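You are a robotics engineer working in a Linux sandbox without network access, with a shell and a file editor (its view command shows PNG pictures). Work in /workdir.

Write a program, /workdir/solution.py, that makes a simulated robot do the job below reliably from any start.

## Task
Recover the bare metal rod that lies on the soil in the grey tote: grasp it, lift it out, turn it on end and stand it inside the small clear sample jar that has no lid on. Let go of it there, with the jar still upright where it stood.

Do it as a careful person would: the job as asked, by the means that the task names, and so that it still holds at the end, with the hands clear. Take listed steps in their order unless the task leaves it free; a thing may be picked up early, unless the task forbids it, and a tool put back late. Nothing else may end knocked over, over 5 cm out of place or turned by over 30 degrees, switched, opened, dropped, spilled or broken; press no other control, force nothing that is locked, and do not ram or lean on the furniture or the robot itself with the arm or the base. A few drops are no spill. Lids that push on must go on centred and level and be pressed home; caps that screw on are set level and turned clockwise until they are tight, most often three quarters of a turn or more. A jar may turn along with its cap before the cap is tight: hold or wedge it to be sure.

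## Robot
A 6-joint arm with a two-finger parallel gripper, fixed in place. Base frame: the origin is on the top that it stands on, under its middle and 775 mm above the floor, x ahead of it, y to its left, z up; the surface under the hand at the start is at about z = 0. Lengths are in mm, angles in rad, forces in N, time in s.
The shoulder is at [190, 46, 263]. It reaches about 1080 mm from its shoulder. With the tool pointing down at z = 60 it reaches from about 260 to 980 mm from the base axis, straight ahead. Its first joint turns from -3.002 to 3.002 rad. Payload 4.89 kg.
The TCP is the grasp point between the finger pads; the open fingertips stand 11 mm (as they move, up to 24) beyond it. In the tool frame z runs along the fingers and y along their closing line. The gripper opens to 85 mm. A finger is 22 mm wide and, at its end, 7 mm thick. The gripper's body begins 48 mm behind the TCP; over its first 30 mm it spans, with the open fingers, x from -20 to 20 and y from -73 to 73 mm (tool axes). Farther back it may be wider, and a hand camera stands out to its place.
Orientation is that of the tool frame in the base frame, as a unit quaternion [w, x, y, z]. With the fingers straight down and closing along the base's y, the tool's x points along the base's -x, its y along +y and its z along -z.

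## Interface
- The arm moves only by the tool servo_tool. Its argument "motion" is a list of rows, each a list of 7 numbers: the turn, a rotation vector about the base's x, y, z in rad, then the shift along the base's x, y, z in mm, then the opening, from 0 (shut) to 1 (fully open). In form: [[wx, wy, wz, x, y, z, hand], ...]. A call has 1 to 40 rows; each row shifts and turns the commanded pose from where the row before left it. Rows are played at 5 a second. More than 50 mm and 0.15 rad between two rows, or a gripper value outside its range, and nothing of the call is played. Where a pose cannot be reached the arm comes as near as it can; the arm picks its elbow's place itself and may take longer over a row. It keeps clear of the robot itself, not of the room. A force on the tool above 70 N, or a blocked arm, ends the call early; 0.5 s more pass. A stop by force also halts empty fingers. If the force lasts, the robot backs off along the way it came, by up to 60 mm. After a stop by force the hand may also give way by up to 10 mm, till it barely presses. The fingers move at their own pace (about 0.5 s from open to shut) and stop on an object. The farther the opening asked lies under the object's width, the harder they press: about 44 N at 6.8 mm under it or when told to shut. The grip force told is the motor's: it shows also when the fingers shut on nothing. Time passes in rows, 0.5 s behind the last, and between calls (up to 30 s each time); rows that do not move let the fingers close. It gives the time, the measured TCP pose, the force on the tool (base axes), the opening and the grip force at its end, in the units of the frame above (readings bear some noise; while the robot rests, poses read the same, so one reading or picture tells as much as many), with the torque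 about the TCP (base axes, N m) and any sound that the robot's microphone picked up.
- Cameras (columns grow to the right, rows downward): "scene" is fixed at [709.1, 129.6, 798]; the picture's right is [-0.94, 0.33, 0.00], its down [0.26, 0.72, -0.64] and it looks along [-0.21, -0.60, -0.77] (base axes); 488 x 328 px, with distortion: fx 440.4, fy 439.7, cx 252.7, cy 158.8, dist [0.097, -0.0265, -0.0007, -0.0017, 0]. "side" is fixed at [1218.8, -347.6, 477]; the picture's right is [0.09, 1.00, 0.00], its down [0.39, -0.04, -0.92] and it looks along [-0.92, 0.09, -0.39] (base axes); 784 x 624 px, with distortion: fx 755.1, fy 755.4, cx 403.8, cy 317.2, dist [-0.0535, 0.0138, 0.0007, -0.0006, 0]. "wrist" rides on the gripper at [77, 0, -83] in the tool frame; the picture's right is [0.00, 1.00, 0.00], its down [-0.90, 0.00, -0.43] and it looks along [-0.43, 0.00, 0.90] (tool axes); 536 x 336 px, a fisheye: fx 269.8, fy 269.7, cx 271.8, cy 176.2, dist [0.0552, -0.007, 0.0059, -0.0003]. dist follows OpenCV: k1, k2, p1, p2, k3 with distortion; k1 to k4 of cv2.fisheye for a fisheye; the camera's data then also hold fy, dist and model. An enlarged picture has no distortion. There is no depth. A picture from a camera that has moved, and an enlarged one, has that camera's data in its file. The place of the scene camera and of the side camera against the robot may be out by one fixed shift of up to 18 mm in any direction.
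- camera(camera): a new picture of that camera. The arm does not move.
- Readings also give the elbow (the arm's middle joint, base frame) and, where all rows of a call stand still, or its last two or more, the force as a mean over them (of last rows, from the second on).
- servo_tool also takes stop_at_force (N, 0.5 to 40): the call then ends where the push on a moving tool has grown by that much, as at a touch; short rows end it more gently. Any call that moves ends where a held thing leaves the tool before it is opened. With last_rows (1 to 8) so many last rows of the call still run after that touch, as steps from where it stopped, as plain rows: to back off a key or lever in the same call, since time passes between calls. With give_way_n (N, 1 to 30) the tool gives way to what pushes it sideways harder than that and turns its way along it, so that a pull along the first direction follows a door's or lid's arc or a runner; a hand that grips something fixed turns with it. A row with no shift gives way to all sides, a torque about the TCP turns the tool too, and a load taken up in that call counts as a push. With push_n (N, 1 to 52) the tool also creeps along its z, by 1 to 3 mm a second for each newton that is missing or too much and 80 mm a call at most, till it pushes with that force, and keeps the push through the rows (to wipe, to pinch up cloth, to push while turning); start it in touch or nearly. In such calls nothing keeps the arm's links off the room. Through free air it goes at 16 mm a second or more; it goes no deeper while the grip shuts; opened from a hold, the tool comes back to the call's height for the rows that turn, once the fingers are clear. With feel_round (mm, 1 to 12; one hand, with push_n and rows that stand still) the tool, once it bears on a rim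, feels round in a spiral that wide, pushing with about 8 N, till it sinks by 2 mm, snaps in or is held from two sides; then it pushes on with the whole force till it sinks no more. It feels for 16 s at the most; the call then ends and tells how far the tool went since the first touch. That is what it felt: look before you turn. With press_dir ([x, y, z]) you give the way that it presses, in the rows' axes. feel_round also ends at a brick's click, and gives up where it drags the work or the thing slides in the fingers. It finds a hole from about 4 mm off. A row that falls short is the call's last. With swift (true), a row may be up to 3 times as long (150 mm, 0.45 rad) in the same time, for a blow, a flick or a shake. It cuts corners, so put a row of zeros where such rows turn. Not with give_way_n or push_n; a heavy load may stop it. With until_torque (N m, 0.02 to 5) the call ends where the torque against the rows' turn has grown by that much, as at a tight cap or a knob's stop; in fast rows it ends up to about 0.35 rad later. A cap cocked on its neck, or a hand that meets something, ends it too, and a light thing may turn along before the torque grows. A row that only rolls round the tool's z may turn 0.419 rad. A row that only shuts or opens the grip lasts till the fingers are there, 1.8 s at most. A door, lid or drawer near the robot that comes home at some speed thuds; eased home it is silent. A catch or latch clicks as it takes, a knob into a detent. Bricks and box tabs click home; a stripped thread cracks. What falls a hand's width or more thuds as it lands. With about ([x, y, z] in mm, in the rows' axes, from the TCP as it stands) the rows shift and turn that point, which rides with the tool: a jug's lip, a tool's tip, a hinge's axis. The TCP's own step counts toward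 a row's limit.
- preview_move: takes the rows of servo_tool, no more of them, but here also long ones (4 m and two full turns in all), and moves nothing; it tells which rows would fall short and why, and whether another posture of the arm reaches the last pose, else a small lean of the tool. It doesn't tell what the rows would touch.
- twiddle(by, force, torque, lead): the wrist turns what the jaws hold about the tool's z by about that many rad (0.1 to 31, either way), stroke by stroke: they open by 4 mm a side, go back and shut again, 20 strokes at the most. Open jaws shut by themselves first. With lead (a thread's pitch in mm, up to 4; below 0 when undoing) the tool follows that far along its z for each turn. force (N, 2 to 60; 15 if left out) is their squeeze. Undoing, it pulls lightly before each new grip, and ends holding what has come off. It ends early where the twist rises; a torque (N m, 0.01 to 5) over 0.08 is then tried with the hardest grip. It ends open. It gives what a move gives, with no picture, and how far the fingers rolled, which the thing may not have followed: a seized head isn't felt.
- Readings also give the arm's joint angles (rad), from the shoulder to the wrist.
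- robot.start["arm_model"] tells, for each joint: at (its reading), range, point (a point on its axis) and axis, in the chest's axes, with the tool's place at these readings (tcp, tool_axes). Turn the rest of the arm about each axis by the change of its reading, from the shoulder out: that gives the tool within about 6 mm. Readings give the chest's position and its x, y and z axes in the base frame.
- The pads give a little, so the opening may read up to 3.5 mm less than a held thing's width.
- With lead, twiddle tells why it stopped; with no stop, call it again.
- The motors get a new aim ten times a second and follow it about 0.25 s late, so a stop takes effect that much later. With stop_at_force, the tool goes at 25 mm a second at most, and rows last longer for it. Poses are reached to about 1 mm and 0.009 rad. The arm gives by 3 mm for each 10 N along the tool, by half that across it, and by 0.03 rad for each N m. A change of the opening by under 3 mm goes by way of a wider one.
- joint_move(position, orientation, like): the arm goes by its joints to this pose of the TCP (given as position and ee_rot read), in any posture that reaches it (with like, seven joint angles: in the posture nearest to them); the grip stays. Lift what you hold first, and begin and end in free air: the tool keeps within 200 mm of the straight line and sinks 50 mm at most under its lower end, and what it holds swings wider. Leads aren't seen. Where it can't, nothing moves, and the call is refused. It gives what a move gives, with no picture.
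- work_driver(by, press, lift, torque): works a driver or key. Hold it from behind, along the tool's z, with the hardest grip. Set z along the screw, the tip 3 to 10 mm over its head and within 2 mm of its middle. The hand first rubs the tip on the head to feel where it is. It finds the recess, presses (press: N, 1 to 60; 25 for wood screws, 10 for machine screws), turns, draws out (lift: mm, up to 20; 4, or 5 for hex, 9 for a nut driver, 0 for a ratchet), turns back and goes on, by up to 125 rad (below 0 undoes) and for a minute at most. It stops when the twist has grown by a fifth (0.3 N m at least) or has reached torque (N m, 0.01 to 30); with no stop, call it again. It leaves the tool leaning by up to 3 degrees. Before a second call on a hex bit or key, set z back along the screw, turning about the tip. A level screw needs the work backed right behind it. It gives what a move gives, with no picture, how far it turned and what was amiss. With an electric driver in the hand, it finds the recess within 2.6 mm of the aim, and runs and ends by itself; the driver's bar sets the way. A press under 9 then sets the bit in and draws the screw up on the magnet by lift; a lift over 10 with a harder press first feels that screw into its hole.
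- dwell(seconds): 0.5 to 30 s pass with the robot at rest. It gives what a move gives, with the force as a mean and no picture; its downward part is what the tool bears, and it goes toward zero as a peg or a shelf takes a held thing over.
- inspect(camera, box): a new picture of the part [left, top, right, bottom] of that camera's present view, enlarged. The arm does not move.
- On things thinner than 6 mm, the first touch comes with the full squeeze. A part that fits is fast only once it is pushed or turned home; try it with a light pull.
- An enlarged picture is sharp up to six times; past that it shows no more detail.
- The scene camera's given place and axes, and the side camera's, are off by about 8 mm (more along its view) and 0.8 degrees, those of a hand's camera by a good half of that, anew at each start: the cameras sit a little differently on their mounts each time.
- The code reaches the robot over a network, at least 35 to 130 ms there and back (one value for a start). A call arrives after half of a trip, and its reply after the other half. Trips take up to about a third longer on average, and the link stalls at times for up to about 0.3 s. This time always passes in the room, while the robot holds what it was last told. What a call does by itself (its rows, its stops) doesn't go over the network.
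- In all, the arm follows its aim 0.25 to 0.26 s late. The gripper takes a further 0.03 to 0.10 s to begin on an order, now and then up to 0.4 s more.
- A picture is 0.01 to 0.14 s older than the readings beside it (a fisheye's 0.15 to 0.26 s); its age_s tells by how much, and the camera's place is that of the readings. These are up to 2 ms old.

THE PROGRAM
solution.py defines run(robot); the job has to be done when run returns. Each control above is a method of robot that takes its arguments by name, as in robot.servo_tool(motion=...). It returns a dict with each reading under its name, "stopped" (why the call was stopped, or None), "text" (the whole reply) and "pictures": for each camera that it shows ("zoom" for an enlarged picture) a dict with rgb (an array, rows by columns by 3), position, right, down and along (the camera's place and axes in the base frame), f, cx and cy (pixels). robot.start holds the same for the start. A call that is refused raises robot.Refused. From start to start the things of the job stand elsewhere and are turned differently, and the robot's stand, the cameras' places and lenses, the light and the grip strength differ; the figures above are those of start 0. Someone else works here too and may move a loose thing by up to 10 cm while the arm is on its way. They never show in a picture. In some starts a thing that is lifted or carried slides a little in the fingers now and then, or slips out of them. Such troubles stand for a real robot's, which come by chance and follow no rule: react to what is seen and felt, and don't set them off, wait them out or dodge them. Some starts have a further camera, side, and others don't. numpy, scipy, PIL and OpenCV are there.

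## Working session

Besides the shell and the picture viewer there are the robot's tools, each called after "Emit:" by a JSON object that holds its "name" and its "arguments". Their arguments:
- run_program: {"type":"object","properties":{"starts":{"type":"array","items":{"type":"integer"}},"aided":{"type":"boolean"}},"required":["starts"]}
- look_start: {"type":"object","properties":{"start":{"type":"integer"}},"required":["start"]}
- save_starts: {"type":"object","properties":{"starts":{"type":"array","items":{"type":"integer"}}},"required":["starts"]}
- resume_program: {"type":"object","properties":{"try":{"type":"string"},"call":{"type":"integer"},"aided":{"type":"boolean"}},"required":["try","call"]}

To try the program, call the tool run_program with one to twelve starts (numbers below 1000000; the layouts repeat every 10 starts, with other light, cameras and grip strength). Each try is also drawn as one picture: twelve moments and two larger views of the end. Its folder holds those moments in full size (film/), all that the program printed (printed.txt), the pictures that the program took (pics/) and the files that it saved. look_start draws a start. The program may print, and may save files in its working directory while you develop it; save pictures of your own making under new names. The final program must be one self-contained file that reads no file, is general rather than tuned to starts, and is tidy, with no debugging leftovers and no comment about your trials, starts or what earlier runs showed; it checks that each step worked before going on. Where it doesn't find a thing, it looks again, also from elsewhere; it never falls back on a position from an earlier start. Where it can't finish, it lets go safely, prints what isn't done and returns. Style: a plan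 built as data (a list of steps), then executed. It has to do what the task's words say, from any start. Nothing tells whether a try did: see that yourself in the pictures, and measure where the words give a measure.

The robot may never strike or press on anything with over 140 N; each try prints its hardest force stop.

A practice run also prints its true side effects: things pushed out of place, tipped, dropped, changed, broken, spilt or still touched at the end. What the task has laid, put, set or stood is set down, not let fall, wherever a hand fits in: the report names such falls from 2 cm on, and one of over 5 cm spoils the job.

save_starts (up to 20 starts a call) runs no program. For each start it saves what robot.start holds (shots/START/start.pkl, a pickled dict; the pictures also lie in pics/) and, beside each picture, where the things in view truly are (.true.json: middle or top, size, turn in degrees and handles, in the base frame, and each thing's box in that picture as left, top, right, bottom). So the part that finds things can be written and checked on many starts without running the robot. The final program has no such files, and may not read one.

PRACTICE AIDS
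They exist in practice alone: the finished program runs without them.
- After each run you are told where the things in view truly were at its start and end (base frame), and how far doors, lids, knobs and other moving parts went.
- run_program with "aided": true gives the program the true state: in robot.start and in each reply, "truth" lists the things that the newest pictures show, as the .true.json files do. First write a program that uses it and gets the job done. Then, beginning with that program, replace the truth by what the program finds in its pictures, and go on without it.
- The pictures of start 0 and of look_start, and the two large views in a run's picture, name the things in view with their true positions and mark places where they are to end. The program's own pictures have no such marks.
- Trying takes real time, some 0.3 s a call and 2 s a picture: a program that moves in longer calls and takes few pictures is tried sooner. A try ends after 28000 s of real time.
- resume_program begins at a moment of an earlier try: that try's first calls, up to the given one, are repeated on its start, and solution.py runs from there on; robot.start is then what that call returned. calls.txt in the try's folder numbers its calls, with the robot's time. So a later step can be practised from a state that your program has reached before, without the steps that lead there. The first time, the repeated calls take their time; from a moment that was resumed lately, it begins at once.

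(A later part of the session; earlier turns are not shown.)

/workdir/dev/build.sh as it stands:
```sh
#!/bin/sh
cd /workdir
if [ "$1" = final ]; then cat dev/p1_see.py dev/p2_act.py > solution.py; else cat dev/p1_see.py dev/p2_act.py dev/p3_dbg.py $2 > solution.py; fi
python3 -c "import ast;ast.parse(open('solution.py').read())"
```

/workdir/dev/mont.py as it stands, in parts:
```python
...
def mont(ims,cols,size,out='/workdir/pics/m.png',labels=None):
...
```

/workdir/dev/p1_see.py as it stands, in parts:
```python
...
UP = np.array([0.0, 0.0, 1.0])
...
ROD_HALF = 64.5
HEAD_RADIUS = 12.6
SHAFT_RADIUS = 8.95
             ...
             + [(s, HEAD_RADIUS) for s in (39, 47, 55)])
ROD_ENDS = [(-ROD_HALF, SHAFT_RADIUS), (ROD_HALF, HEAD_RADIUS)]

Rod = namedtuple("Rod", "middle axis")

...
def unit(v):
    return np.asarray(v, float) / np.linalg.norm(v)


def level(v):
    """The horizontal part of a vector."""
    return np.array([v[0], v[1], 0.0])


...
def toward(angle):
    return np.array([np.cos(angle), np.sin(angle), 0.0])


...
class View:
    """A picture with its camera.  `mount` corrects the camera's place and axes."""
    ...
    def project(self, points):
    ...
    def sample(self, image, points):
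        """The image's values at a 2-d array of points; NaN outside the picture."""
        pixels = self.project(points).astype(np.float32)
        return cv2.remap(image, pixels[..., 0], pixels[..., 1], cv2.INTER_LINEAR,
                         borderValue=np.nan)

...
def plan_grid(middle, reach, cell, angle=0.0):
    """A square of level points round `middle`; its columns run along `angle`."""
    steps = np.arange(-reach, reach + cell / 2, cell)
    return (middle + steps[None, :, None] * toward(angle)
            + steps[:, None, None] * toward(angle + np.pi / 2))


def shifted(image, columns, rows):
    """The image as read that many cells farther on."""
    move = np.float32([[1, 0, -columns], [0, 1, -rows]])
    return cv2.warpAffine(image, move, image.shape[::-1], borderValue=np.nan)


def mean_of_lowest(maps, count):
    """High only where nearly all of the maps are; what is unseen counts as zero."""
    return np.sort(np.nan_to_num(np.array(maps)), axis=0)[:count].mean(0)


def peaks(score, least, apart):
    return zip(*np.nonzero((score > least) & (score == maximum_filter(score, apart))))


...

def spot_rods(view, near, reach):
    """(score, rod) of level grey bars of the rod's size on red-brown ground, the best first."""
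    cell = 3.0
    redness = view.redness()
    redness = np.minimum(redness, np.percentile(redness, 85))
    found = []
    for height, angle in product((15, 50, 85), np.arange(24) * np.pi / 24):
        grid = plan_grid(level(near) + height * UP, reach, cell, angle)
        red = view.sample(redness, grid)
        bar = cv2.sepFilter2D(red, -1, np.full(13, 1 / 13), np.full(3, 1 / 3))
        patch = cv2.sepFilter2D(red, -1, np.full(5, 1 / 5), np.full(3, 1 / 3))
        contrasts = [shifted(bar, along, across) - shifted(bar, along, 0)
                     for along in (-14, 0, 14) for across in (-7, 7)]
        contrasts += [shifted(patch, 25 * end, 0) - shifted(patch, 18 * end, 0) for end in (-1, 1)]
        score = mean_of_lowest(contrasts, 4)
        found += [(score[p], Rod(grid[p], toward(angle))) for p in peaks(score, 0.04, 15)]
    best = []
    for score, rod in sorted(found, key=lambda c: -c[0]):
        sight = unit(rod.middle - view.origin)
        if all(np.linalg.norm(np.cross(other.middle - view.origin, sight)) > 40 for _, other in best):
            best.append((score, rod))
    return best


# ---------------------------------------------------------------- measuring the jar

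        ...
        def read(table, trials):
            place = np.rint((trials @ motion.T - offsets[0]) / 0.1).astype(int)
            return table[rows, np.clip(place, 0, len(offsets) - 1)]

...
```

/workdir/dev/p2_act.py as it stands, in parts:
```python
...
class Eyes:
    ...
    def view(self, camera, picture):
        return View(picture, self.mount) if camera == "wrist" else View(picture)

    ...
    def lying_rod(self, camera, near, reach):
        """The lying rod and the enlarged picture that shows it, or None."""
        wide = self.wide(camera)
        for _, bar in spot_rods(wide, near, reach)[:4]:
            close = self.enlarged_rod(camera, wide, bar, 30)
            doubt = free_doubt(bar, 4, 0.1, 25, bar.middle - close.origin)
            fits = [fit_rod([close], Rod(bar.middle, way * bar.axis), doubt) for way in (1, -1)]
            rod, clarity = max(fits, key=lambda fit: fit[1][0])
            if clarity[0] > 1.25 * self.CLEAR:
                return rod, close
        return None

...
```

```bash
cd /workdir; ls runs runs/005_start9 runs/005_start9/film; cat dev/test_spot.py; cat dev/mont.py; ls shots shots/0 shots/0/pics
```

```text
runs:
002_start2
003_start5
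004_start0
004_start1
004_start3
004_start4
004_start6
004_start7
004_start8
004_start9
005_start9

runs/005_start9:
calls.txt
film
film.png
log.pkl
pics
printed.txt
solution.py
trace.txt

runs/005_start9/film:
00_0s.png
01_0s.png
02_8s.png
03_13s.png
04_19s.png
05_26s.png
06_33s.png
07_40s.png
08_46s.png
09_53s.png
10_59s.png
11_59s.png
import sys,pickle,json,glob,time; sys.path.insert(0,'dev')
from p1_see import *
for s in sorted(int(d.split('/')[1]) for d in glob.glob('shots/*')):
    if len(sys.argv)>1 and s<int(sys.argv[1]): continue
    d=pickle.load(open(f'shots/{s}/start.pkl','rb')); T={}
    for f in glob.glob(f'shots/{s}/pics/*.true.json'):
        T.update({t['name']:np.array(t['centre']) for t in json.load(open(f))['things']})
    v=View(d['pictures']['scene']); mid=v.origin-v.axes[:,2]*(v.origin[2]-80)/v.axes[2,2]
    out=f'{s:3d} mid {mid[:2].round()}'
    for cam in ('scene','side'):
        if cam not in d['pictures']: continue
        v=View(d['pictures'][cam]); t0=time.time()
        for name,c in (('sample jar',spot_collars(v,mid,560)),('thick metal rod',[(a,b.middle) for a,b in spot_rods(v,mid,560)])):
            k=[i for i,(a,p) in enumerate(c) if np.linalg.norm((p-T[name])[:2])<60]
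            f=[a for i,(a,p) in enumerate(c) if i not in k]
            out+=f' | {name[-3:]} '+(f'#{k[0]} {c[k[0]][0]:.3f} e{np.linalg.norm((c[k[0]][1]-T[name])[:2]):2.0f}' if k else '   none     ')+f' f{f[0] if f else 0:.3f}'
    print(out,f'{time.time()-t0:.1f}s')
import pickle,sys,cv2,numpy as np
def pics(run):
    L=pickle.load(open(run+'/log.pkl','rb'))
    return {n:list(r['pictures'].values())[0] for n,r in L if r.get('pictures')}, dict(L)
def mont(ims,cols,size,out='/workdir/pics/m.png',labels=None):
    T=[]
    for i,im in enumerate(ims):
        s=min(size[0]/im.shape[1],size[1]/im.shape[0]); im=cv2.resize(im,None,fx=s,fy=s,interpolation=cv2.INTER_AREA)
        t=np.zeros((size[1],size[0],3),np.uint8); t[:im.shape[0],:im.shape[1]]=im[:size[1],:size[0]]
        if labels: cv2.putText(t,str(labels[i]),(3,13),0,0.45,(255,255,0),1)
        T.append(t)
    while len(T)%cols: T.append(np.zeros_like(T[0]))
    cv2.imwrite(out,np.vstack([np.hstack(T[i:i+cols]) for i in range(0,len(T),cols)])[:,:,::-1])
if __name__=='__main__':
    P,_=pics(sys.argv[1]); n=sys.argv[3:]
    mont([P[k]['rgb'] for k in n],int(sys.argv[2]),(400,400),labels=n)
shots:
0
1
10
11
12
13
14
15
16
17
18
19
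2
3
4
5
6
7
8
9

shots/0:
pics
start.pkl

shots/0/pics:
000_scene.json
000_scene.png
000_scene.true.json
000_side.json
000_side.png
000_side.true.json
000_wrist.json
000_wrist.png
000_wrist.true.json
```

View /workdir/runs/005_start9/film.png

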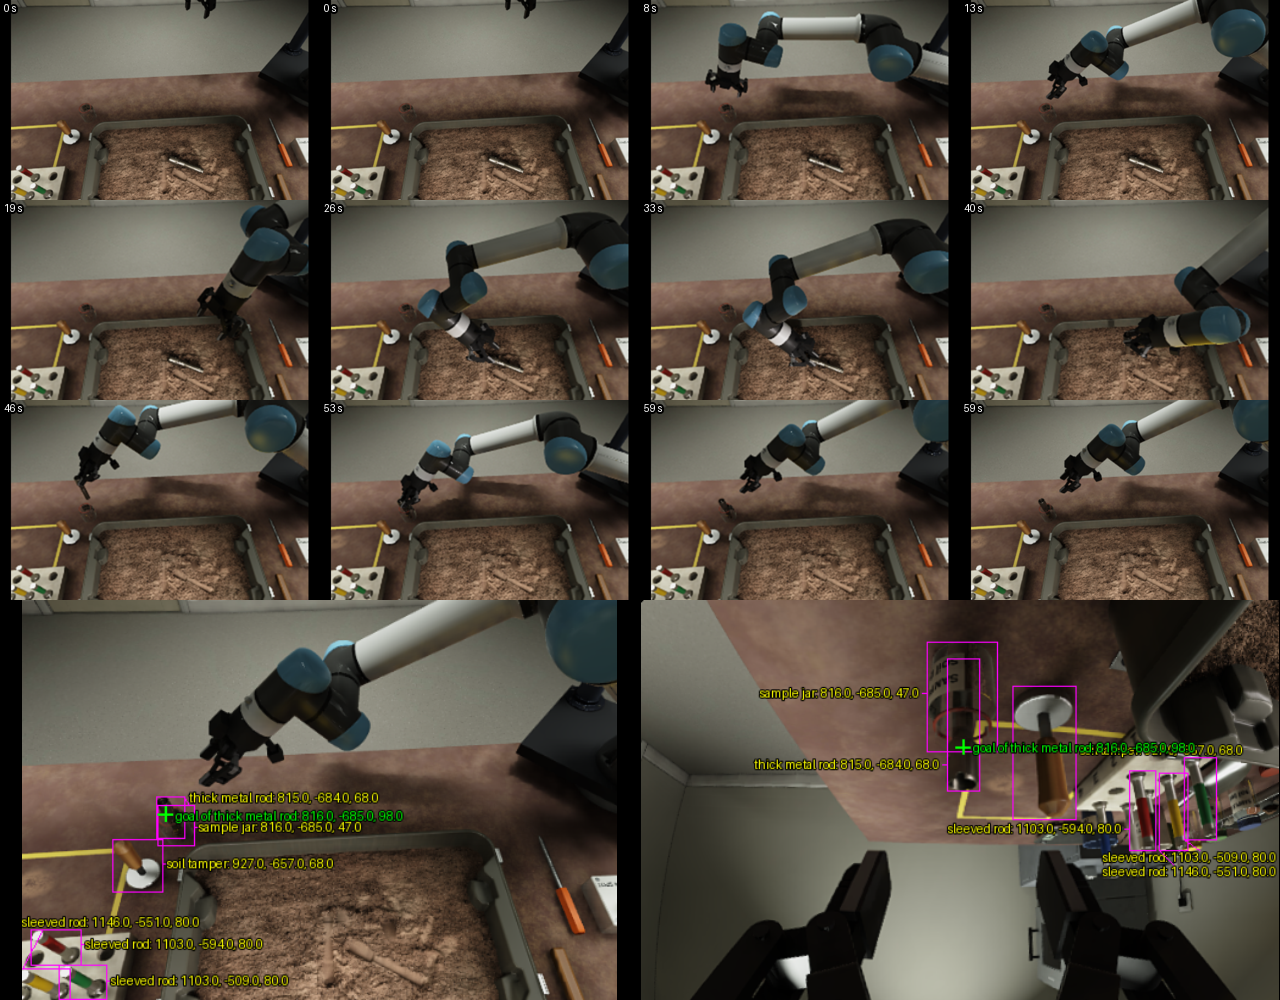

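```bash
cd /workdir; python3 dev/test_spot.py; nproc
```

```text
  0 mid [ 511. -434.] | jar #0 0.107 e13 f0.000 | rod #0 0.166 e 6 f0.107 | jar #0 0.216 e23 f0.000 | rod #0 0.164 e17 f0.080 2.0s
  1 mid [ 670. -267.] | jar #0 0.090 e12 f0.000 | rod #3 0.164 e11 f0.388 | jar #0 0.153 e10 f0.000 | rod #1 0.156 e 9 f0.181 1.9s
  2 mid [ 499. -133.] | jar #0 0.126 e 9 f0.000 | rod    none      f0.246 | jar #0 0.216 e23 f0.000 | rod #0 0.169 e13 f0.105 1.9s
  3 mid [ 511. -278.] | jar #0 0.079 e12 f0.000 | rod #0 0.166 e58 f0.115 | jar #0 0.212 e15 f0.000 | rod #0 0.206 e 6 f0.100 1.8s
  4 mid [ 421. -245.] | jar #0 0.064 e 7 f0.000 | rod #1 0.154 e 5 f0.176 | jar #0 0.174 e14 f0.000 | rod #0 0.126 e 3 f0.100 1.9s
  5 mid [ 448. -268.] | jar #0 0.097 e 7 f0.000 | rod #1 0.162 e 5 f0.172 | jar #0 0.200 e17 f0.000 | rod #2 0.107 e29 f0.203 1.9s
  6 mid [ 489. -114.] | jar #0 0.124 e18 f0.000 | rod #2 0.180 e16 f0.234 | jar #0 0.237 e17 f0.000 | rod #2 0.139 e26 f0.210 1.8s
  7 mid [ 479. -373.] | jar #0 0.097 e 9 f0.000 | rod #1 0.176 e 1 f0.183 | jar #0 0.217 e15 f0.000 | rod    none      f0.192 1.7s
  8 mid [ 361. -278.] | jar #0 0.126 e20 f0.000 | rod #0 0.159 e14 f0.097 | jar #0 0.238 e13 f0.000 | rod #11 0.040 e42 f0.218 1.9s
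  9 mid [ 536. -478.] | jar #0 0.080 e18 f0.000 | rod #1 0.203 e21 f0.207 | jar #0 0.150 e18 f0.000 | rod #1 0.106 e57 f0.155 1.9s
 10 mid [ 453. -293.] | jar #0 0.087 e15 f0.000 | rod #1 0.194 e 4 f0.194 | jar #0 0.234 e13 f0.000 | rod    none      f0.209 1.8s
 11 mid [ 440. -277.] | jar #0 0.024 e 6 f0.000 | rod #1 0.174 e 9 f0.202 | jar #0 0.168 e 7 f0.000 | rod #0 0.138 e13 f0.041 1.7s
 12 mid [ 460. -312.] | jar #0 0.117 e30 f0.000 | rod #1 0.166 e17 f0.183 | jar #0 0.181 e 5 f0.000 | rod #3 0.084 e 9 f0.282 1.8s
 13 mid [ 467. -321.] | jar #0 0.107 e12 f0.000 | rod #0 0.161 e20 f0.158 | jar #0 0.205 e34 f0.000 | rod #0 0.153 e29 f0.049 1.8s
 14 mid [ 403. -333.] | jar #0 0.080 e37 f0.000 | rod #0 0.187 e20 f0.160 | jar #0 0.157 e 5 f0.000 | rod #1 0.127 e47 f0.180 1.8s
 15 mid [ 709. -212.] | jar #0 0.043 e 6 f0.000 | rod #3 0.150 e43 f0.253 | jar #0 0.183 e16 f0.000 | rod #0 0.148 e11 f0.106 1.7s
 16 mid [ 466. -448.] | jar #0 0.104 e18 f0.000 | rod #1 0.183 e29 f0.199 | jar #0 0.181 e26 f0.000 | rod #0 0.141 e22 f0.044 1.7s
 17 mid [ 417. -287.] | jar #0 0.127 e16 f0.000 | rod #1 0.142 e15 f0.160 | jar #0 0.256 e 5 f0.000 | rod #0 0.175 e 4 f0.117 1.9s
 18 mid [ 416. -200.] | jar #0 0.154 e21 f0.000 | rod #1 0.163 e20 f0.163 | jar #0 0.221 e 5 f0.000 | rod #0 0.120 e25 f0.104 2.0s
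 19 mid [ 483. -407.] | jar #0 0.091 e24 f0.000 | rod #0 0.116 e24 f0.065 | jar #0 0.073 e23 f0.000 | rod #1 0.122 e21 f0.724 1.9s
2
```

```bash
cd /workdir; cat > dev/t.py <<'E'
import sys,pickle,json,glob,time; sys.path.insert(0,'dev')
from p1_see import *
from mont import mont
ims=[]
for s in (1,2,6,7,8,10,12,15,19):
    d=pickle.load(open(f'shots/{s}/start.pkl','rb'))
    v=View(d['pictures']['scene']); mid=v.origin-v.axes[:,2]*(v.origin[2]-80)/v.axes[2,2]
    cam='scene' if s in (1,2,6,15,12) else 'side'
    v=View(d['pictures'][cam]); im=v.picture['rgb'].copy()
    for i,(a,b) in enumerate(spot_rods(v,mid,600)[:4]):
        p=v.project(b.middle+np.outer([-64,64],b.axis)).astype(int)
        for q in p: cv2.circle(im,tuple(q.tolist()),3,(0,255,0),1)
        cv2.putText(im,str(i),tuple(p[0].tolist()),0,0.7,(0,255,255),2)
    ims.append(im)
mont(ims,3,(520,400))
E
python3 dev/t.py
```

```text
(no output)
```

View /workdir/pics/m.png

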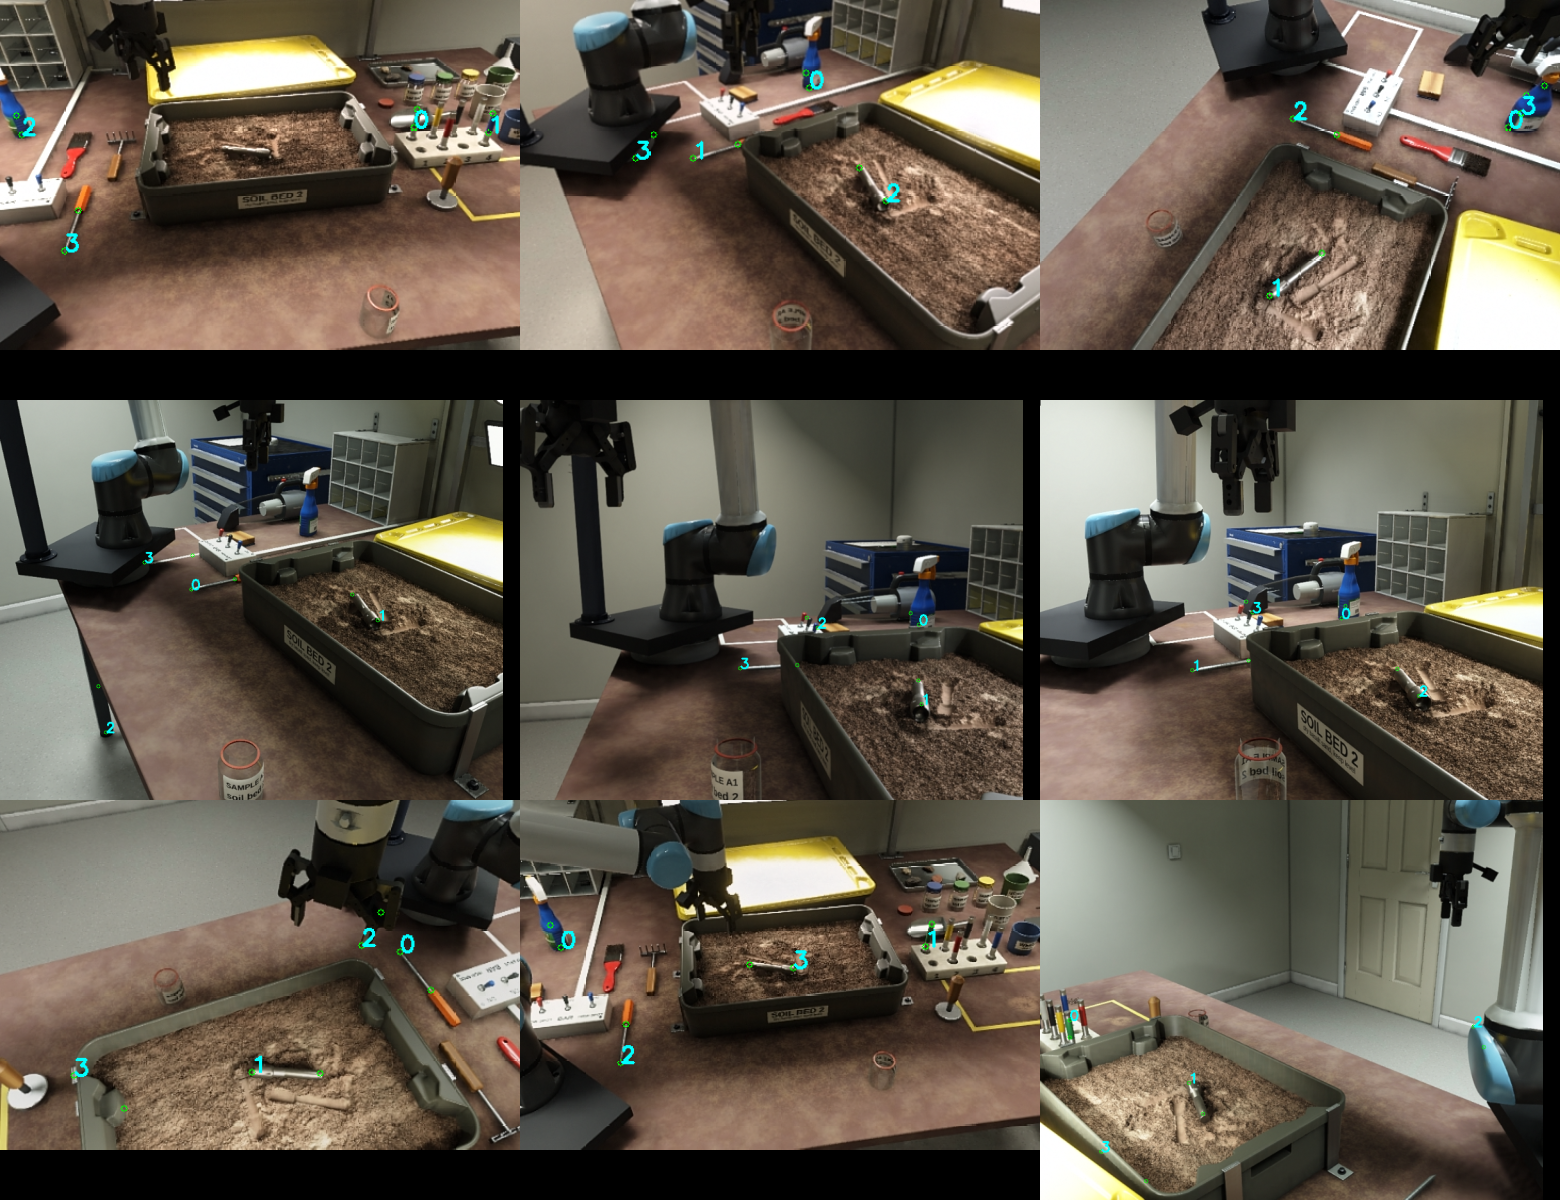

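```bash
cd /workdir; cat > dev/t.py <<'E'
import sys,pickle,json,glob,time; sys.path.insert(0,'dev')
from p1_see import *
def spot(view, near, reach, heights=(15,50,85), fold=0.0, low=4, fl=7, en=25, wide=False, top=85, blue=False):
    cell = 3.0
    redness = view.redness()
    hi=np.percentile(redness, top)
    redness = np.minimum(np.abs(redness-fold), hi-fold)
    found = []
    for height, angle in product(heights, np.arange(24) * np.pi / 24):
        grid = plan_grid(level(near) + height * UP, reach, cell, angle)
        red = view.sample(redness, grid)
        bar = cv2.sepFilter2D(red, -1, np.full(13, 1 / 13), np.full(3, 1 / 3))
        patch = cv2.sepFilter2D(red, -1, np.full(5, 1 / 5), np.full(3, 1 / 3))
        core=np.maximum(shifted(bar,0,-1),shifted(bar,0,1)) if wide else bar
        contrasts = [shifted(bar, along, across) - shifted(core, along, 0)
                     for along in (-14, 0, 14) for across in (-fl, fl)]
        contrasts += [shifted(patch, en * end, 0) - shifted(patch, 18 * end, 0) for end in (-1, 1)]
        score = mean_of_lowest(contrasts, low)
        found += [(score[p], Rod(grid[p], toward(angle))) for p in peaks(score, 0.03, 15)]
    best = []
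    for score, rod in sorted(found, key=lambda c: -c[0]):
        sight = unit(rod.middle - view.origin)
        if all(np.linalg.norm(np.cross(other.middle - view.origin, sight)) > 40 for _, other in best):
            best.append((score, rod))
    return best
D=[]
for s in range(20):
    d=pickle.load(open(f'shots/{s}/start.pkl','rb')); T={}
    for f in glob.glob(f'shots/{s}/pics/*.true.json'):
        T.update({t['name']:np.array(t['centre']) for t in json.load(open(f))['things']})
    v=View(d['pictures']['scene']); mid=v.origin-v.axes[:,2]*(v.origin[2]-80)/v.axes[2,2]
    for cam in ('scene','side'):
        if cam in d['pictures']: D.append((s,cam,View(d['pictures'][cam]),mid,T['thick metal rod']))
for kw in [dict(heights=(80,)),dict(heights=(80,),wide=True),dict(heights=(80,),wide=True,fl=8,en=27),dict(heights=(80,),fl=8,en=27,low=3),dict(heights=(80,),wide=True,fl=8,en=27,low=3,fold=0.03),dict(heights=(80,),wide=True,fl=8,en=27,low=5),dict(wide=True,fl=8,en=27)]:
    R={'scene':[],'side':[]};M=[]
    for s,cam,v,mid,t in D:
        c=spot(v,mid,600,**kw)
        k=[i for i,(a,b) in enumerate(c) if np.linalg.norm(np.cross(b.middle-t,unit(t-v.origin)))<35]
        f=[a for i,(a,p) in enumerate(c) if i not in k]
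        R[cam].append(str(min(k[0],9)) if k else '-')
        if cam=='scene': M.append((c[k[0]][0] if k else 0)/(f[0] if f else 0.03))
    print(kw,''.join(R['scene']),''.join(R['side']),np.round(np.sort(M)[[0,1,2,10]],2),flush=True)
E
python3 dev/t.py
```

```text
{'heights': (80,)} 00000000000100000000 03000110010000100000 [0.97 1.04 1.05 1.28]
{'heights': (80,), 'wide': True} 00100000000100000000 0-000000010000000000 [0.95 0.96 1.07 1.3 ]
{'heights': (80,), 'wide': True, 'fl': 8, 'en': 27} 00100000000100000000 0-000000000000000000 [0.91 0.93 1.02 1.34]
{'heights': (80,), 'fl': 8, 'en': 27, 'low': 3} 00000000000100000000 01000000000000000000 [1.   1.12 1.14 1.36]
{'heights': (80,), 'wide': True, 'fl': 8, 'en': 27, 'low': 3, 'fold': 0.03} 00000000000100000000 0-000000000000000000 [0.95 1.09 1.12 1.36]
{'heights': (80,), 'wide': True, 'fl': 8, 'en': 27, 'low': 5} 01100000000100010000 0-000000000000000000 [0.88 0.91 0.93 1.25]
{'wide': True, 'fl': 8, 'en': 27} 00201000001100000100 0-000101011010100000 [0.83 0.88 0.89 1.1 ]
```

```bash
cd /workdir; python3 - <<'E'
import re
s=open('dev/p1_see.py').read()
a=s.index('def spot_rods'); b=s.index('# ---------------------------------------------------------------- measuring the jar')
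s=s[:a]+'''def spot_rods(view, near, reach, height):
    """(score, rod) of level grey bars of the rod's size on red-brown ground, the best first."""
    cell = 3.0
    redness = view.redness()
    colour = np.minimum(np.abs(redness), np.percentile(redness, 85))
    found = []
    for angle in np.arange(24) * np.pi / 24:
        grid = plan_grid(level(near) + height * UP, reach, cell, angle)
        plan = view.sample(colour, grid)
        bar = cv2.sepFilter2D(plan, -1, np.full(13, 1 / 13), np.full(3, 1 / 3))
        patch = cv2.sepFilter2D(plan, -1, np.full(5, 1 / 5), np.full(3, 1 / 3))
        contrasts = [shifted(bar, along, across) - shifted(bar, along, 0)
                     for along in (-14, 0, 14) for across in (-8, 8)]
        contrasts += [shifted(patch, 27 * end, 0) - shifted(patch, 18 * end, 0) for end in (-1, 1)]
        score = mean_of_lowest(contrasts, 3)
        found += [(score[p], Rod(grid[p], toward(angle))) for p in peaks(score, 0.03, 15)]
    best = []
    for score, rod in sorted(found, key=lambda c: -c[0]):
        if all(np.linalg.norm(other.middle - rod.middle) > 50 for _, other in best):
            best.append((score, rod))
    return best


'''+s[b:]
s=s.replace('''ROD_ENDS = [(-ROD_HALF, SHAFT_RADIUS), (ROD_HALF, HEAD_RADIUS)]
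''','''ROD_ENDS = [(-ROD_HALF, SHAFT_RADIUS), (ROD_HALF, HEAD_RADIUS)]
LYING_HEIGHTS = (80.0, 12.0)    # roughly, on the soil and on the bench
''')
open('dev/p1_see.py','w').write(s)
s=open('dev/p2_act.py').read()
s=s.replace('''        for _, bar in spot_rods(wide, near, reach)[:4]:
''','''        bars = (spot_rods(wide, near, reach, height)[:3] for height in LYING_HEIGHTS)
        for _, bar in chain.from_iterable(bars):
''')
open('dev/p2_act.py','w').write(s)
E
dev/build.sh debug
```

```text
(no output)
```

Emit:
{"name": "run_program", "arguments": {"starts": [20,21,22,23,24,25,26,27,28,29], "aided": true}}

```text
start 20: the program ran to its end; ended at 63 s after 60 calls; force stops 0; side effects: none; picture: runs/006_start20/film.png
truly, at the start (base frame, mm): thick metal rod middle [725.0, -205.0, 82.0], turned 17.0 degrees; sample jar middle [574.0, -431.0, 47.0], turned -169.0 degrees
truly, at the end (base frame, mm): thick metal rod middle [573.0, -429.0, 68.0], turned 10.0 degrees; sample jar middle [574.0, -431.0, 47.0], turned -169.0 degrees
Done: the rod stands in the jar.

start 21: the program ran to its end; ended at 61 s after 60 calls; force stops 0; side effects: none; picture: runs/006_start21/film.png
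truly, at the start (base frame, mm): thick metal rod middle [690.0, -170.0, 82.0], turned 17.0 degrees; sample jar middle [485.0, -634.0, 47.0], turned 31.0 degrees
truly, at the end (base frame, mm): thick metal rod middle [487.0, -635.0, 68.0], turned -9.0 degrees; sample jar middle [485.0, -634.0, 47.0], turned 31.0 degrees
Done: the rod stands in the jar.

start 22: the program ran to its end; ended at 59 s after 60 calls; force stops 0; side effects: none; picture: runs/006_start22/film.png
truly, at the start (base frame, mm): thick metal rod middle [690.0, -170.0, 82.0], turned 17.0 degrees; sample jar middle [592.0, -496.0, 47.0], turned 173.0 degrees
truly, at the end (base frame, mm): thick metal rod middle [589.0, -496.0, 68.0], turned 5.0 degrees; sample jar middle [592.0, -496.0, 47.0], turned 173.0 degrees
Done: the rod stands in the jar.

start 23: the program ran to its end; ended at 67 s after 65 calls; force stops 0; side effects: none; picture: runs/006_start23/film.png
truly, at the start (base frame, mm): thick metal rod middle [654.0, -134.0, 82.0], turned 17.0 degrees; sample jar middle [659.0, -621.0, 47.0], turned 28.0 degrees; hand rake middle [493.0, 204.0, 21.0], turned 45.0 degrees
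truly, at the end (base frame, mm): thick metal rod middle [658.0, -620.0, 68.0], turned 5.0 degrees; sample jar middle [659.0, -621.0, 47.0], turned 28.0 degrees; soil tamper middle [856.0, -587.0, 68.0], turned -45.0 degrees
Done: the rod stands in the jar.

start 24: the program ran to its end; ended at 64 s after 60 calls; force stops 0; side effects: none; picture: runs/006_start24/film.png
truly, at the start (base frame, mm): thick metal rod middle [690.0, -169.0, 82.0], turned 17.0 degrees; sample jar middle [468.0, -600.0, 47.0], turned -72.0 degrees
truly, at the end (base frame, mm): thick metal rod middle [466.0, -599.0, 68.0], turned -5.0 degrees; sample jar middle [468.0, -600.0, 47.0], turned -72.0 degrees
Done: the rod stands in the jar.

start 25: the program ran to its end; ended at 59 s after 60 calls; force stops 0; side effects: none; picture: runs/006_start25/film.png
truly, at the start (base frame, mm): thick metal rod middle [690.0, -169.0, 82.0], turned 17.0 degrees; sample jar middle [579.0, -577.0, 47.0], turned 89.0 degrees
truly, at the end (base frame, mm): thick metal rod middle [577.0, -577.0, 68.0], turned 3.0 degrees; sample jar middle [579.0, -577.0, 47.0], turned 89.0 degrees
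Done: the rod stands in the jar.

start 26: the program ran to its end; ended at 59 s after 60 calls; force stops 0; side effects: none; picture: runs/006_start26/film.png
truly, at the start (base frame, mm): thick metal rod middle [725.0, -205.0, 82.0], turned 17.0 degrees; sample jar middle [521.0, -434.0, 47.0], turned 120.0 degrees
truly, at the end (base frame, mm): thick metal rod middle [519.0, -434.0, 68.0], turned 5.0 degrees; sample jar middle [521.0, -434.0, 47.0], turned 120.0 degrees
Done: the rod stands in the jar.

start 27: the program ran to its end; ended at 62 s after 60 calls; force stops 0; side effects: none; picture: runs/006_start27/film.png
truly, at the start (base frame, mm): thick metal rod middle [725.0, -205.0, 82.0], turned 17.0 degrees; sample jar middle [595.0, -641.0, 47.0], turned 41.0 degrees
truly, at the end (base frame, mm): thick metal rod middle [595.0, -640.0, 68.0], turned -2.0 degrees; sample jar middle [595.0, -641.0, 47.0], turned 41.0 degrees
Done: the rod stands in the jar.

start 28: the program ran to its end; ended at 59 s after 60 calls; force stops 0; side effects: none; picture: runs/006_start28/film.png
truly, at the start (base frame, mm): thick metal rod middle [690.0, -170.0, 82.0], turned 17.0 degrees; sample jar middle [559.0, -434.0, 47.0], turned -17.0 degrees
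truly, at the end (base frame, mm): thick metal rod middle [558.0, -434.0, 68.0], turned 10.0 degrees; sample jar middle [559.0, -434.0, 47.0], turned -17.0 degrees
Done: the rod stands in the jar.

start 29: the program ran to its end; ended at 55 s after 59 calls; force stops 0; side effects: none; picture: runs/006_start29/film.png
truly, at the start (base frame, mm): thick metal rod middle [725.0, -205.0, 82.0], turned 17.0 degrees; sample jar middle [815.0, -685.0, 47.0], turned -64.0 degrees
truly, at the end (base frame, mm): thick metal rod middle [814.0, -683.0, 68.0], turned 6.0 degrees; sample jar middle [815.0, -685.0, 47.0], turned -64.0 degrees; soil tamper middle [926.0, -658.0, 68.0], turned -45.0 degrees; sleeved rod middle [1103.0, -594.0, 80.0], turned 5.0 degrees; sleeved rod middle [1103.0, -509.0, 80.0], turned 155.0 degrees
Done: the rod stands in the jar.
```

```bash
cd /workdir; cat > dev/stats.py <<'E'
import sys,re,glob,collections,numpy as np
Q=collections.defaultdict(list)
for d in sorted(sum((glob.glob(f'runs/{p}*') for p in sys.argv[1:]),[])):
    step=None; out=[]; held=[]
    for l in open(d+'/trace.txt'):
        if l.startswith('=='): step=l[3:].strip()
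        m=re.search(r'fit_rod .* q \[(.*)\]',l)
        if m: Q[step].append((d[-3:],[int(float(x)) for x in m.group(1).split()]))
        if 'SETBACK' in l: out.append(f'{step}: {l.strip()[8:]}')
        if 'stopped' in l and not step.startswith('lower'): out.append(f'{step}: STOP')
        m=re.search(r'held \[(.*?)\] \[(.*?)\] foot \[(.*?)\]',l)
        if m and step.split()[0] in('grasp','lift','line'): held.append(' '.join(m.group(1).split())+'/'+m.group(2).split()[0])
        if m and step.startswith('lower'): held.append('footz '+m.group(3).split()[2])
        m=re.search(r'misfit (.*)',l)
        if m: held.append('mf'+m.group(1))
    print(d[5:],' | '.join(held),out)
for k,v in Q.items():
    if k.startswith('find'): print(k,sorted(x[0] for _,x in v))
    else: print(k,sorted((min(x),s) for s,x in v)[:6], 'median',np.median([min(x) for s,x in v]))
E
python3 dev/stats.py 006; cat runs/006_start23/trace.txt
```

```text
006_start20 mf0.08 | 30.9 -0. 52.1/-70.8 | 30.9 0.4 51.8/-70.5 | 32.8 -0.1 56.1/-70.2 | footz 5. []
006_start21 mf0.07 | 29.4 -0. 51./-70.1 | 29.6 0.6 50.6/-69.8 | 28.5 0.3 51.6/-70.1 | footz 4.8 []
006_start22 mf0.09 | 31.7 -0. 51.4/-70.8 | 32.1 0.7 52./-70.5 | 30.1 0.4 53.2/-70.7 | footz 4.5 []
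006_start23 mf0.07 | 30.3 -0. 50.7/-70.6 | 31.5 -0. 50.8/-69.2 | 29.6 0. 52.9/-70.1 | footz 3.3 []
006_start24 mf0.07 | 29.4 0. 51.2/-70.8 | 29.5 0.3 51.8/-71.4 | 25.2 0.5 54.4/-67.3 | footz 4.7 []
006_start25 mf0.09 | 29.7 -0. 52.5/-70.3 | 29.6 -0.1 52.5/-70.7 | 28.3 -0.1 52.2/-70.9 | footz 4.7 []
006_start26 mf0.07 | 28.8 -0. 50.2/-70.7 | 27.9 0.9 52./-68.5 | 29.2 0.7 53.6/-65.7 | footz 3.9 []
006_start27 mf0.08 | 31. -0. 50.5/-70.7 | 31. -0.4 50.8/-70.7 | 29.4 -0.2 52./-71. | footz 3.8 []
006_start28 mf0.06 | 31.5 0. 50.3/-70.8 | 31.4 -0. 50.7/-71. | 29.9 -0.5 52.3/-71.5 | footz 4.7 []
006_start29 mf0.06 | 30.8 0. 51.3/-70.5 | 30.9 0.7 51.8/-70.7 | 28.1 0.1 55.6/-64. | footz 3.2 []
find the rod [62, 64, 68, 69, 69, 70, 70, 72, 72, 73, 74, 74, 74, 74, 75, 75, 76, 77, 77, 79, 83, 94, 112, 115, 122, 123, 125, 125, 129, 131, 132, 133, 133, 133, 134, 135, 136, 137, 142, 142, 146, 160]
measure the rod [(97, 't23'), (98, 't26'), (105, 't23'), (109, 't26'), (110, 't20'), (111, 't27')] median 121.0
lift the rod [(85, 't23'), (87, 't26'), (95, 't22'), (97, 't24'), (102, 't20'), (105, 't28')] median 103.5
line the rod up with the jar [(68, 't26'), (75, 't23'), (76, 't26'), (80, 't23'), (84, 't20'), (86, 't28')] median 91.5
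check that the rod stands in the jar [(72, 't29'), (73, 't24'), (75, 't23'), (78, 't21'), (78, 't26'), (81, 't20')] median 79.5
== find the jar
      truth [([654.0, -134.0, 82.0], 17.0, 88), ([659.0, -621.0, 47.0], 28.0, 0)]
       spot_collars [(0.1, [664.0, -627.0, 78.0])]
    3 t4.8 rows 19 at [608.1, -576.7, 285.7] w 85.2 F [1.1, -0.3, 0.1] 
       spot_collars [(0.17, [656.0, -623.0, 78.0])]
       collar (array([ 654.4, -618.7,   84.8]), 72)
== calibrate the hand camera
    7 t8.9 rows 16 at [628.8, -592.1, 193.3] w 85.2 F [-1.2, 0.0, -0.1] 
       spot_collars [(0.12, [660.0, -623.0, 78.0])]
       collar (array([ 655.8, -621.4,   86.9]), 72)
    11 t15.6 rows 29 at [624.8, -591.3, 193.1] w 85.2 F [-0.5, -0.5, -0.3] 
       spot_collars [(0.18, [656.0, -621.0, 78.0])]
       collar (array([ 656.7, -616.4,   85.5]), 72)
    15 t19.9 rows 17 at [611.5, -577.6, 215.8] w 85.2 F [-0.1, -0.3, 0.1] 
       spot_collars [(0.22, [656.0, -621.0, 78.0])]
       collar (array([ 652.4, -616.8,   82.7]), 69)
       mount [ 1.6 -2.4  8.6] [-3.   0.3 -1.5] jar [ 658.9 -620.9   78.3] misfit 0.07
== find the rod
       spot_rods [(0.1, [1233.0, -511.0, 80.0]), (0.09, [1095.0, -399.0, 80.0]), (0.08, [1180.0, -450.0, 80.0]), (0.07, [1245.0, -388.0, 80.0])]
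       fit_rod [1261.4 -510.    60. ] ax [ 97.2  19.7 -13. ] q [94.]
       fit_rod [1230.3 -516.6   82.5] ax [-96.4 -19.5  18.3] q [83.]
     20 would fall short: row 4, 5, 6 (row 4: joint 3 at its end (1 is at the shoulder); short by 56.0 mm and 0.052 rad; no clear posture reaches the last pos
     21 would fall short: row 3, 4 (row 3: joint 3 at its end (1 is at the shoulder); short by 32.0 mm and 0.017 rad; no clear posture reaches the last pose f
     22 would fall short: row 4 (row 4: joint 3 at its end (1 is at the shoulder); short by 84.0 mm and 0.07 rad; no clear posture reaches the last pose from 
       spot_rods [(0.14, [659.0, -161.0, 80.0]), (0.14, [1040.0, -694.0, 80.0]), (0.11, [1079.0, -558.0, 80.0]), (0.1, [1112.0, -596.0, 80.0])]
       fit_rod [ 665.5 -175.3   68.7] ax [-43.9  89.6   6. ] q [72.]
       fit_rod [ 651.7 -141.8   90.2] ax [ 35.6 -92.8 -10.7] q [132.]
    26 t26.5 rows 14 at [579.0, -123.3, 296.5] w 85.2 F [-0.6, 0.6, -0.1] 
       spot_rods [(0.16, [660.0, -141.0, 80.0]), (0.1, [580.0, -316.0, 80.0]), (0.09, [643.0, -378.0, 80.0]), (0.09, [544.0, -280.0, 80.0])]
       fit_rod [ 648.3 -136.6   92.6] ax [-48.6  87.4   2.7] q [64.]
       fit_rod [ 653.1 -134.7   84.1] ax [ 39.2 -92.   -0.5] q [112.]
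== choose a hold
== measure the rod
    31 t30.9 rows 14 at [713.1, -169.7, 205.4] w 85.2 F [-0.1, 1.1, 0.1] 
       fit_rod [ 653.8 -134.4   82.6] ax [ 36.7 -92.9   4.2] q [110. 105.]
    34 t33.4 rows 7 at [675.4, -188.0, 155.0] w 42.2 F [0.3, 0.1, 0.3] 
       fit_rod [ 653.8 -134.5   82.6] ax [ 36.7 -92.9   4.3] q [110. 105.  97.]
== grasp the rod
    37 t35.1 rows 3 at [674.8, -187.1, 154.9] w 42.2 F [-0.2, 0.4, 0.3] 
    38 t38.0 rows 12 at [675.0, -186.9, 99.9] w 42.2 F [0.2, 0.2, 1.4] 
    39 t40.2 rows 6 at [675.0, -187.0, 99.4] w 25.1 F [0.7, 0.5, -0.4] 
      held [30.3 -0.  50.7] [-70.6  -0.  -70.8] foot [630.4 -74.4  79.8]
== lift the rod
    40 t42.0 rows 6 at [675.9, -186.5, 139.9] w 25.1 F [0.2, -0.9, -1.2] 
      truth [([655.0, -134.0, 122.0], 17.0, 87), ([659.0, -621.0, 47.0], 28.0, 0)]
       fit_rod [ 654.7 -133.   123.8] ax [ 36.7 -92.8   6.4] q [85.]
      held [31.5 -0.  50.8] [-69.2  -0.1 -72.2] foot [631.  -73.2 119.6]
== turn the rod on end
    43 t43.5 rows 3 at [675.9, -186.5, 139.8] w 25.1 F [0.8, -0.1, -1.0] 
    44 t47.3 rows 16 at [675.3, -187.0, 269.3] w 25.1 F [1.1, -0.1, -0.3] 
      held [31.5 -0.  50.8] [-69.2  -0.1 -72.2] foot [ 680.4 -198.1  146.3]
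== carry the rod to the jar
    45 t51.1 rows 16 at [567.0, -576.0, 267.4] w 25.1 F [-0.9, 0.3, -1.4] 
      truth [([580.0, -582.0, 209.0], 5.0, 1), ([659.0, -621.0, 47.0], 28.0, 0)]
       spot_collars [(0.05, [661.0, -623.0, 78.0])]
       collar (array([ 657.9, -620.5,   79.4]), 40)
    48 t52.9 rows 5 at [619.5, -601.2, 252.4] w 25.1 F [-0.8, -1.0, -0.4] 
      held [31.5 -0.  50.8] [-69.2  -0.1 -72.2] foot [ 630.2 -607.1  129.4]
== line the rod up with the jar
      truth [([632.0, -607.0, 195.0], 4.0, 1), ([659.0, -621.0, 47.0], 28.0, 0)]
       spot_collars [(0.13, [660.0, -623.0, 78.0])]
       collar (array([ 658.8, -621.1,   78.4]), 59)
       fit_rod [ 632.4 -608.2  194. ] ax [  0.7  -0.1 100. ] q [80.]
    52 t54.9 rows 5 at [645.9, -614.8, 228.0] w 25.1 F [-0.2, 0.2, -1.4] 
      truth [([659.0, -620.0, 170.0], 5.0, 1), ([659.0, -621.0, 47.0], 28.0, 0)]
       spot_collars [(0.07, [659.0, -621.0, 78.0])]
       collar (array([ 658.8, -620.8,   78.4]), 46)
       fit_rod [ 659.8 -621.3  169.4] ax [  0.6  -1.1 100. ] q [75.]
      held [29.6  0.  52.9] [-70.1  -0.4 -71.3] foot [ 659.5 -620.6  104.9]
== lower the rod into the jar
    56 t60.3 rows 22 at [645.9, -615.5, 126.4] w 25.1 F [0.6, 0.1, -0.1] stopped in row 22: the force on the tool changed by as much as was asked; the commanded pose now lies on the r
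      truth [([659.0, -621.0, 69.0], 5.0, 1), ([659.0, -621.0, 47.0], 28.0, 0)]
       spot_collars [(0.15, [659.0, -621.0, 78.0])]
       collar (array([ 658.4, -620.4,   78.7]), 52)
      held [29.6  0.  52.9] [-70.1  -0.4 -71.3] foot [ 659.5 -621.3    3.3]
== let go
    59 t62.3 rows 4 at [645.8, -615.4, 126.2] w 60.7 F [-0.6, 0.3, 0.2] 
    60 t64.5 rows 8 at [597.1, -592.0, 184.7] w 60.7 F [-0.1, -0.1, -0.2] 
== check that the rod stands in the jar
    62 t66.2 rows 5 at [573.5, -538.8, 228.9] w 60.7 F [0.0, 0.2, 0.2] 
      truth [([658.0, -620.0, 68.0], 5.0, 0), ([659.0, -621.0, 47.0], 28.0, 0)]
       spot_collars [(0.15, [659.0, -621.0, 78.0])]
       collar (array([ 658.9, -621. ,   78.3]), 59)
       fit_rod [ 658.7 -622.4   67.8] ax [  0.5   0.  100. ] q [75.]
```

```bash
cd /workdir; cat > dev/t.py <<'E'
import sys,pickle,glob; sys.path.insert(0,'dev')
from p1_see import *
from mont import mont
ims=[];lab=[]
for d in ('runs/006_start23','runs/006_start26','runs/006_start29','runs/006_start24'):
    L=pickle.load(open(d+'/log.pkl','rb'))
    z=[e for e in L if e[2]=='inspect' and e[1].split()[0] in('lift','line','check')]
    for e in (z[0],z[2],z[4],z[-1]):
        ims.append(e[4]['pictures']['zoom']['rgb']); lab.append(f'{d[-2:]} {e[0]} {e[1][:8]}')
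mont(ims,4,(390,390),labels=lab)
print(L[3][4].keys(), L[3][4].get('truth'))
E
python3 dev/t.py
```

```text
dict_keys(['stopped', 'text', 'taken', 'truth', 'pictures']) [{'name': 'thick metal rod', 'centre': [690.0, -169.0, 82.0], 'size': [25.0, 25.0, 129.0], 'yaw': 17.0, 'tilt': 88, 'foot_top_z': [62.0, 102.0]}, {'name': 'sample jar', 'centre': [468.0, -600.0, 47.0], 'size': [60.0, 60.0, 93.0], 'yaw': -72.0, 'tilt': 0, 'foot_top_z': [0.0, 93.0]}]
```

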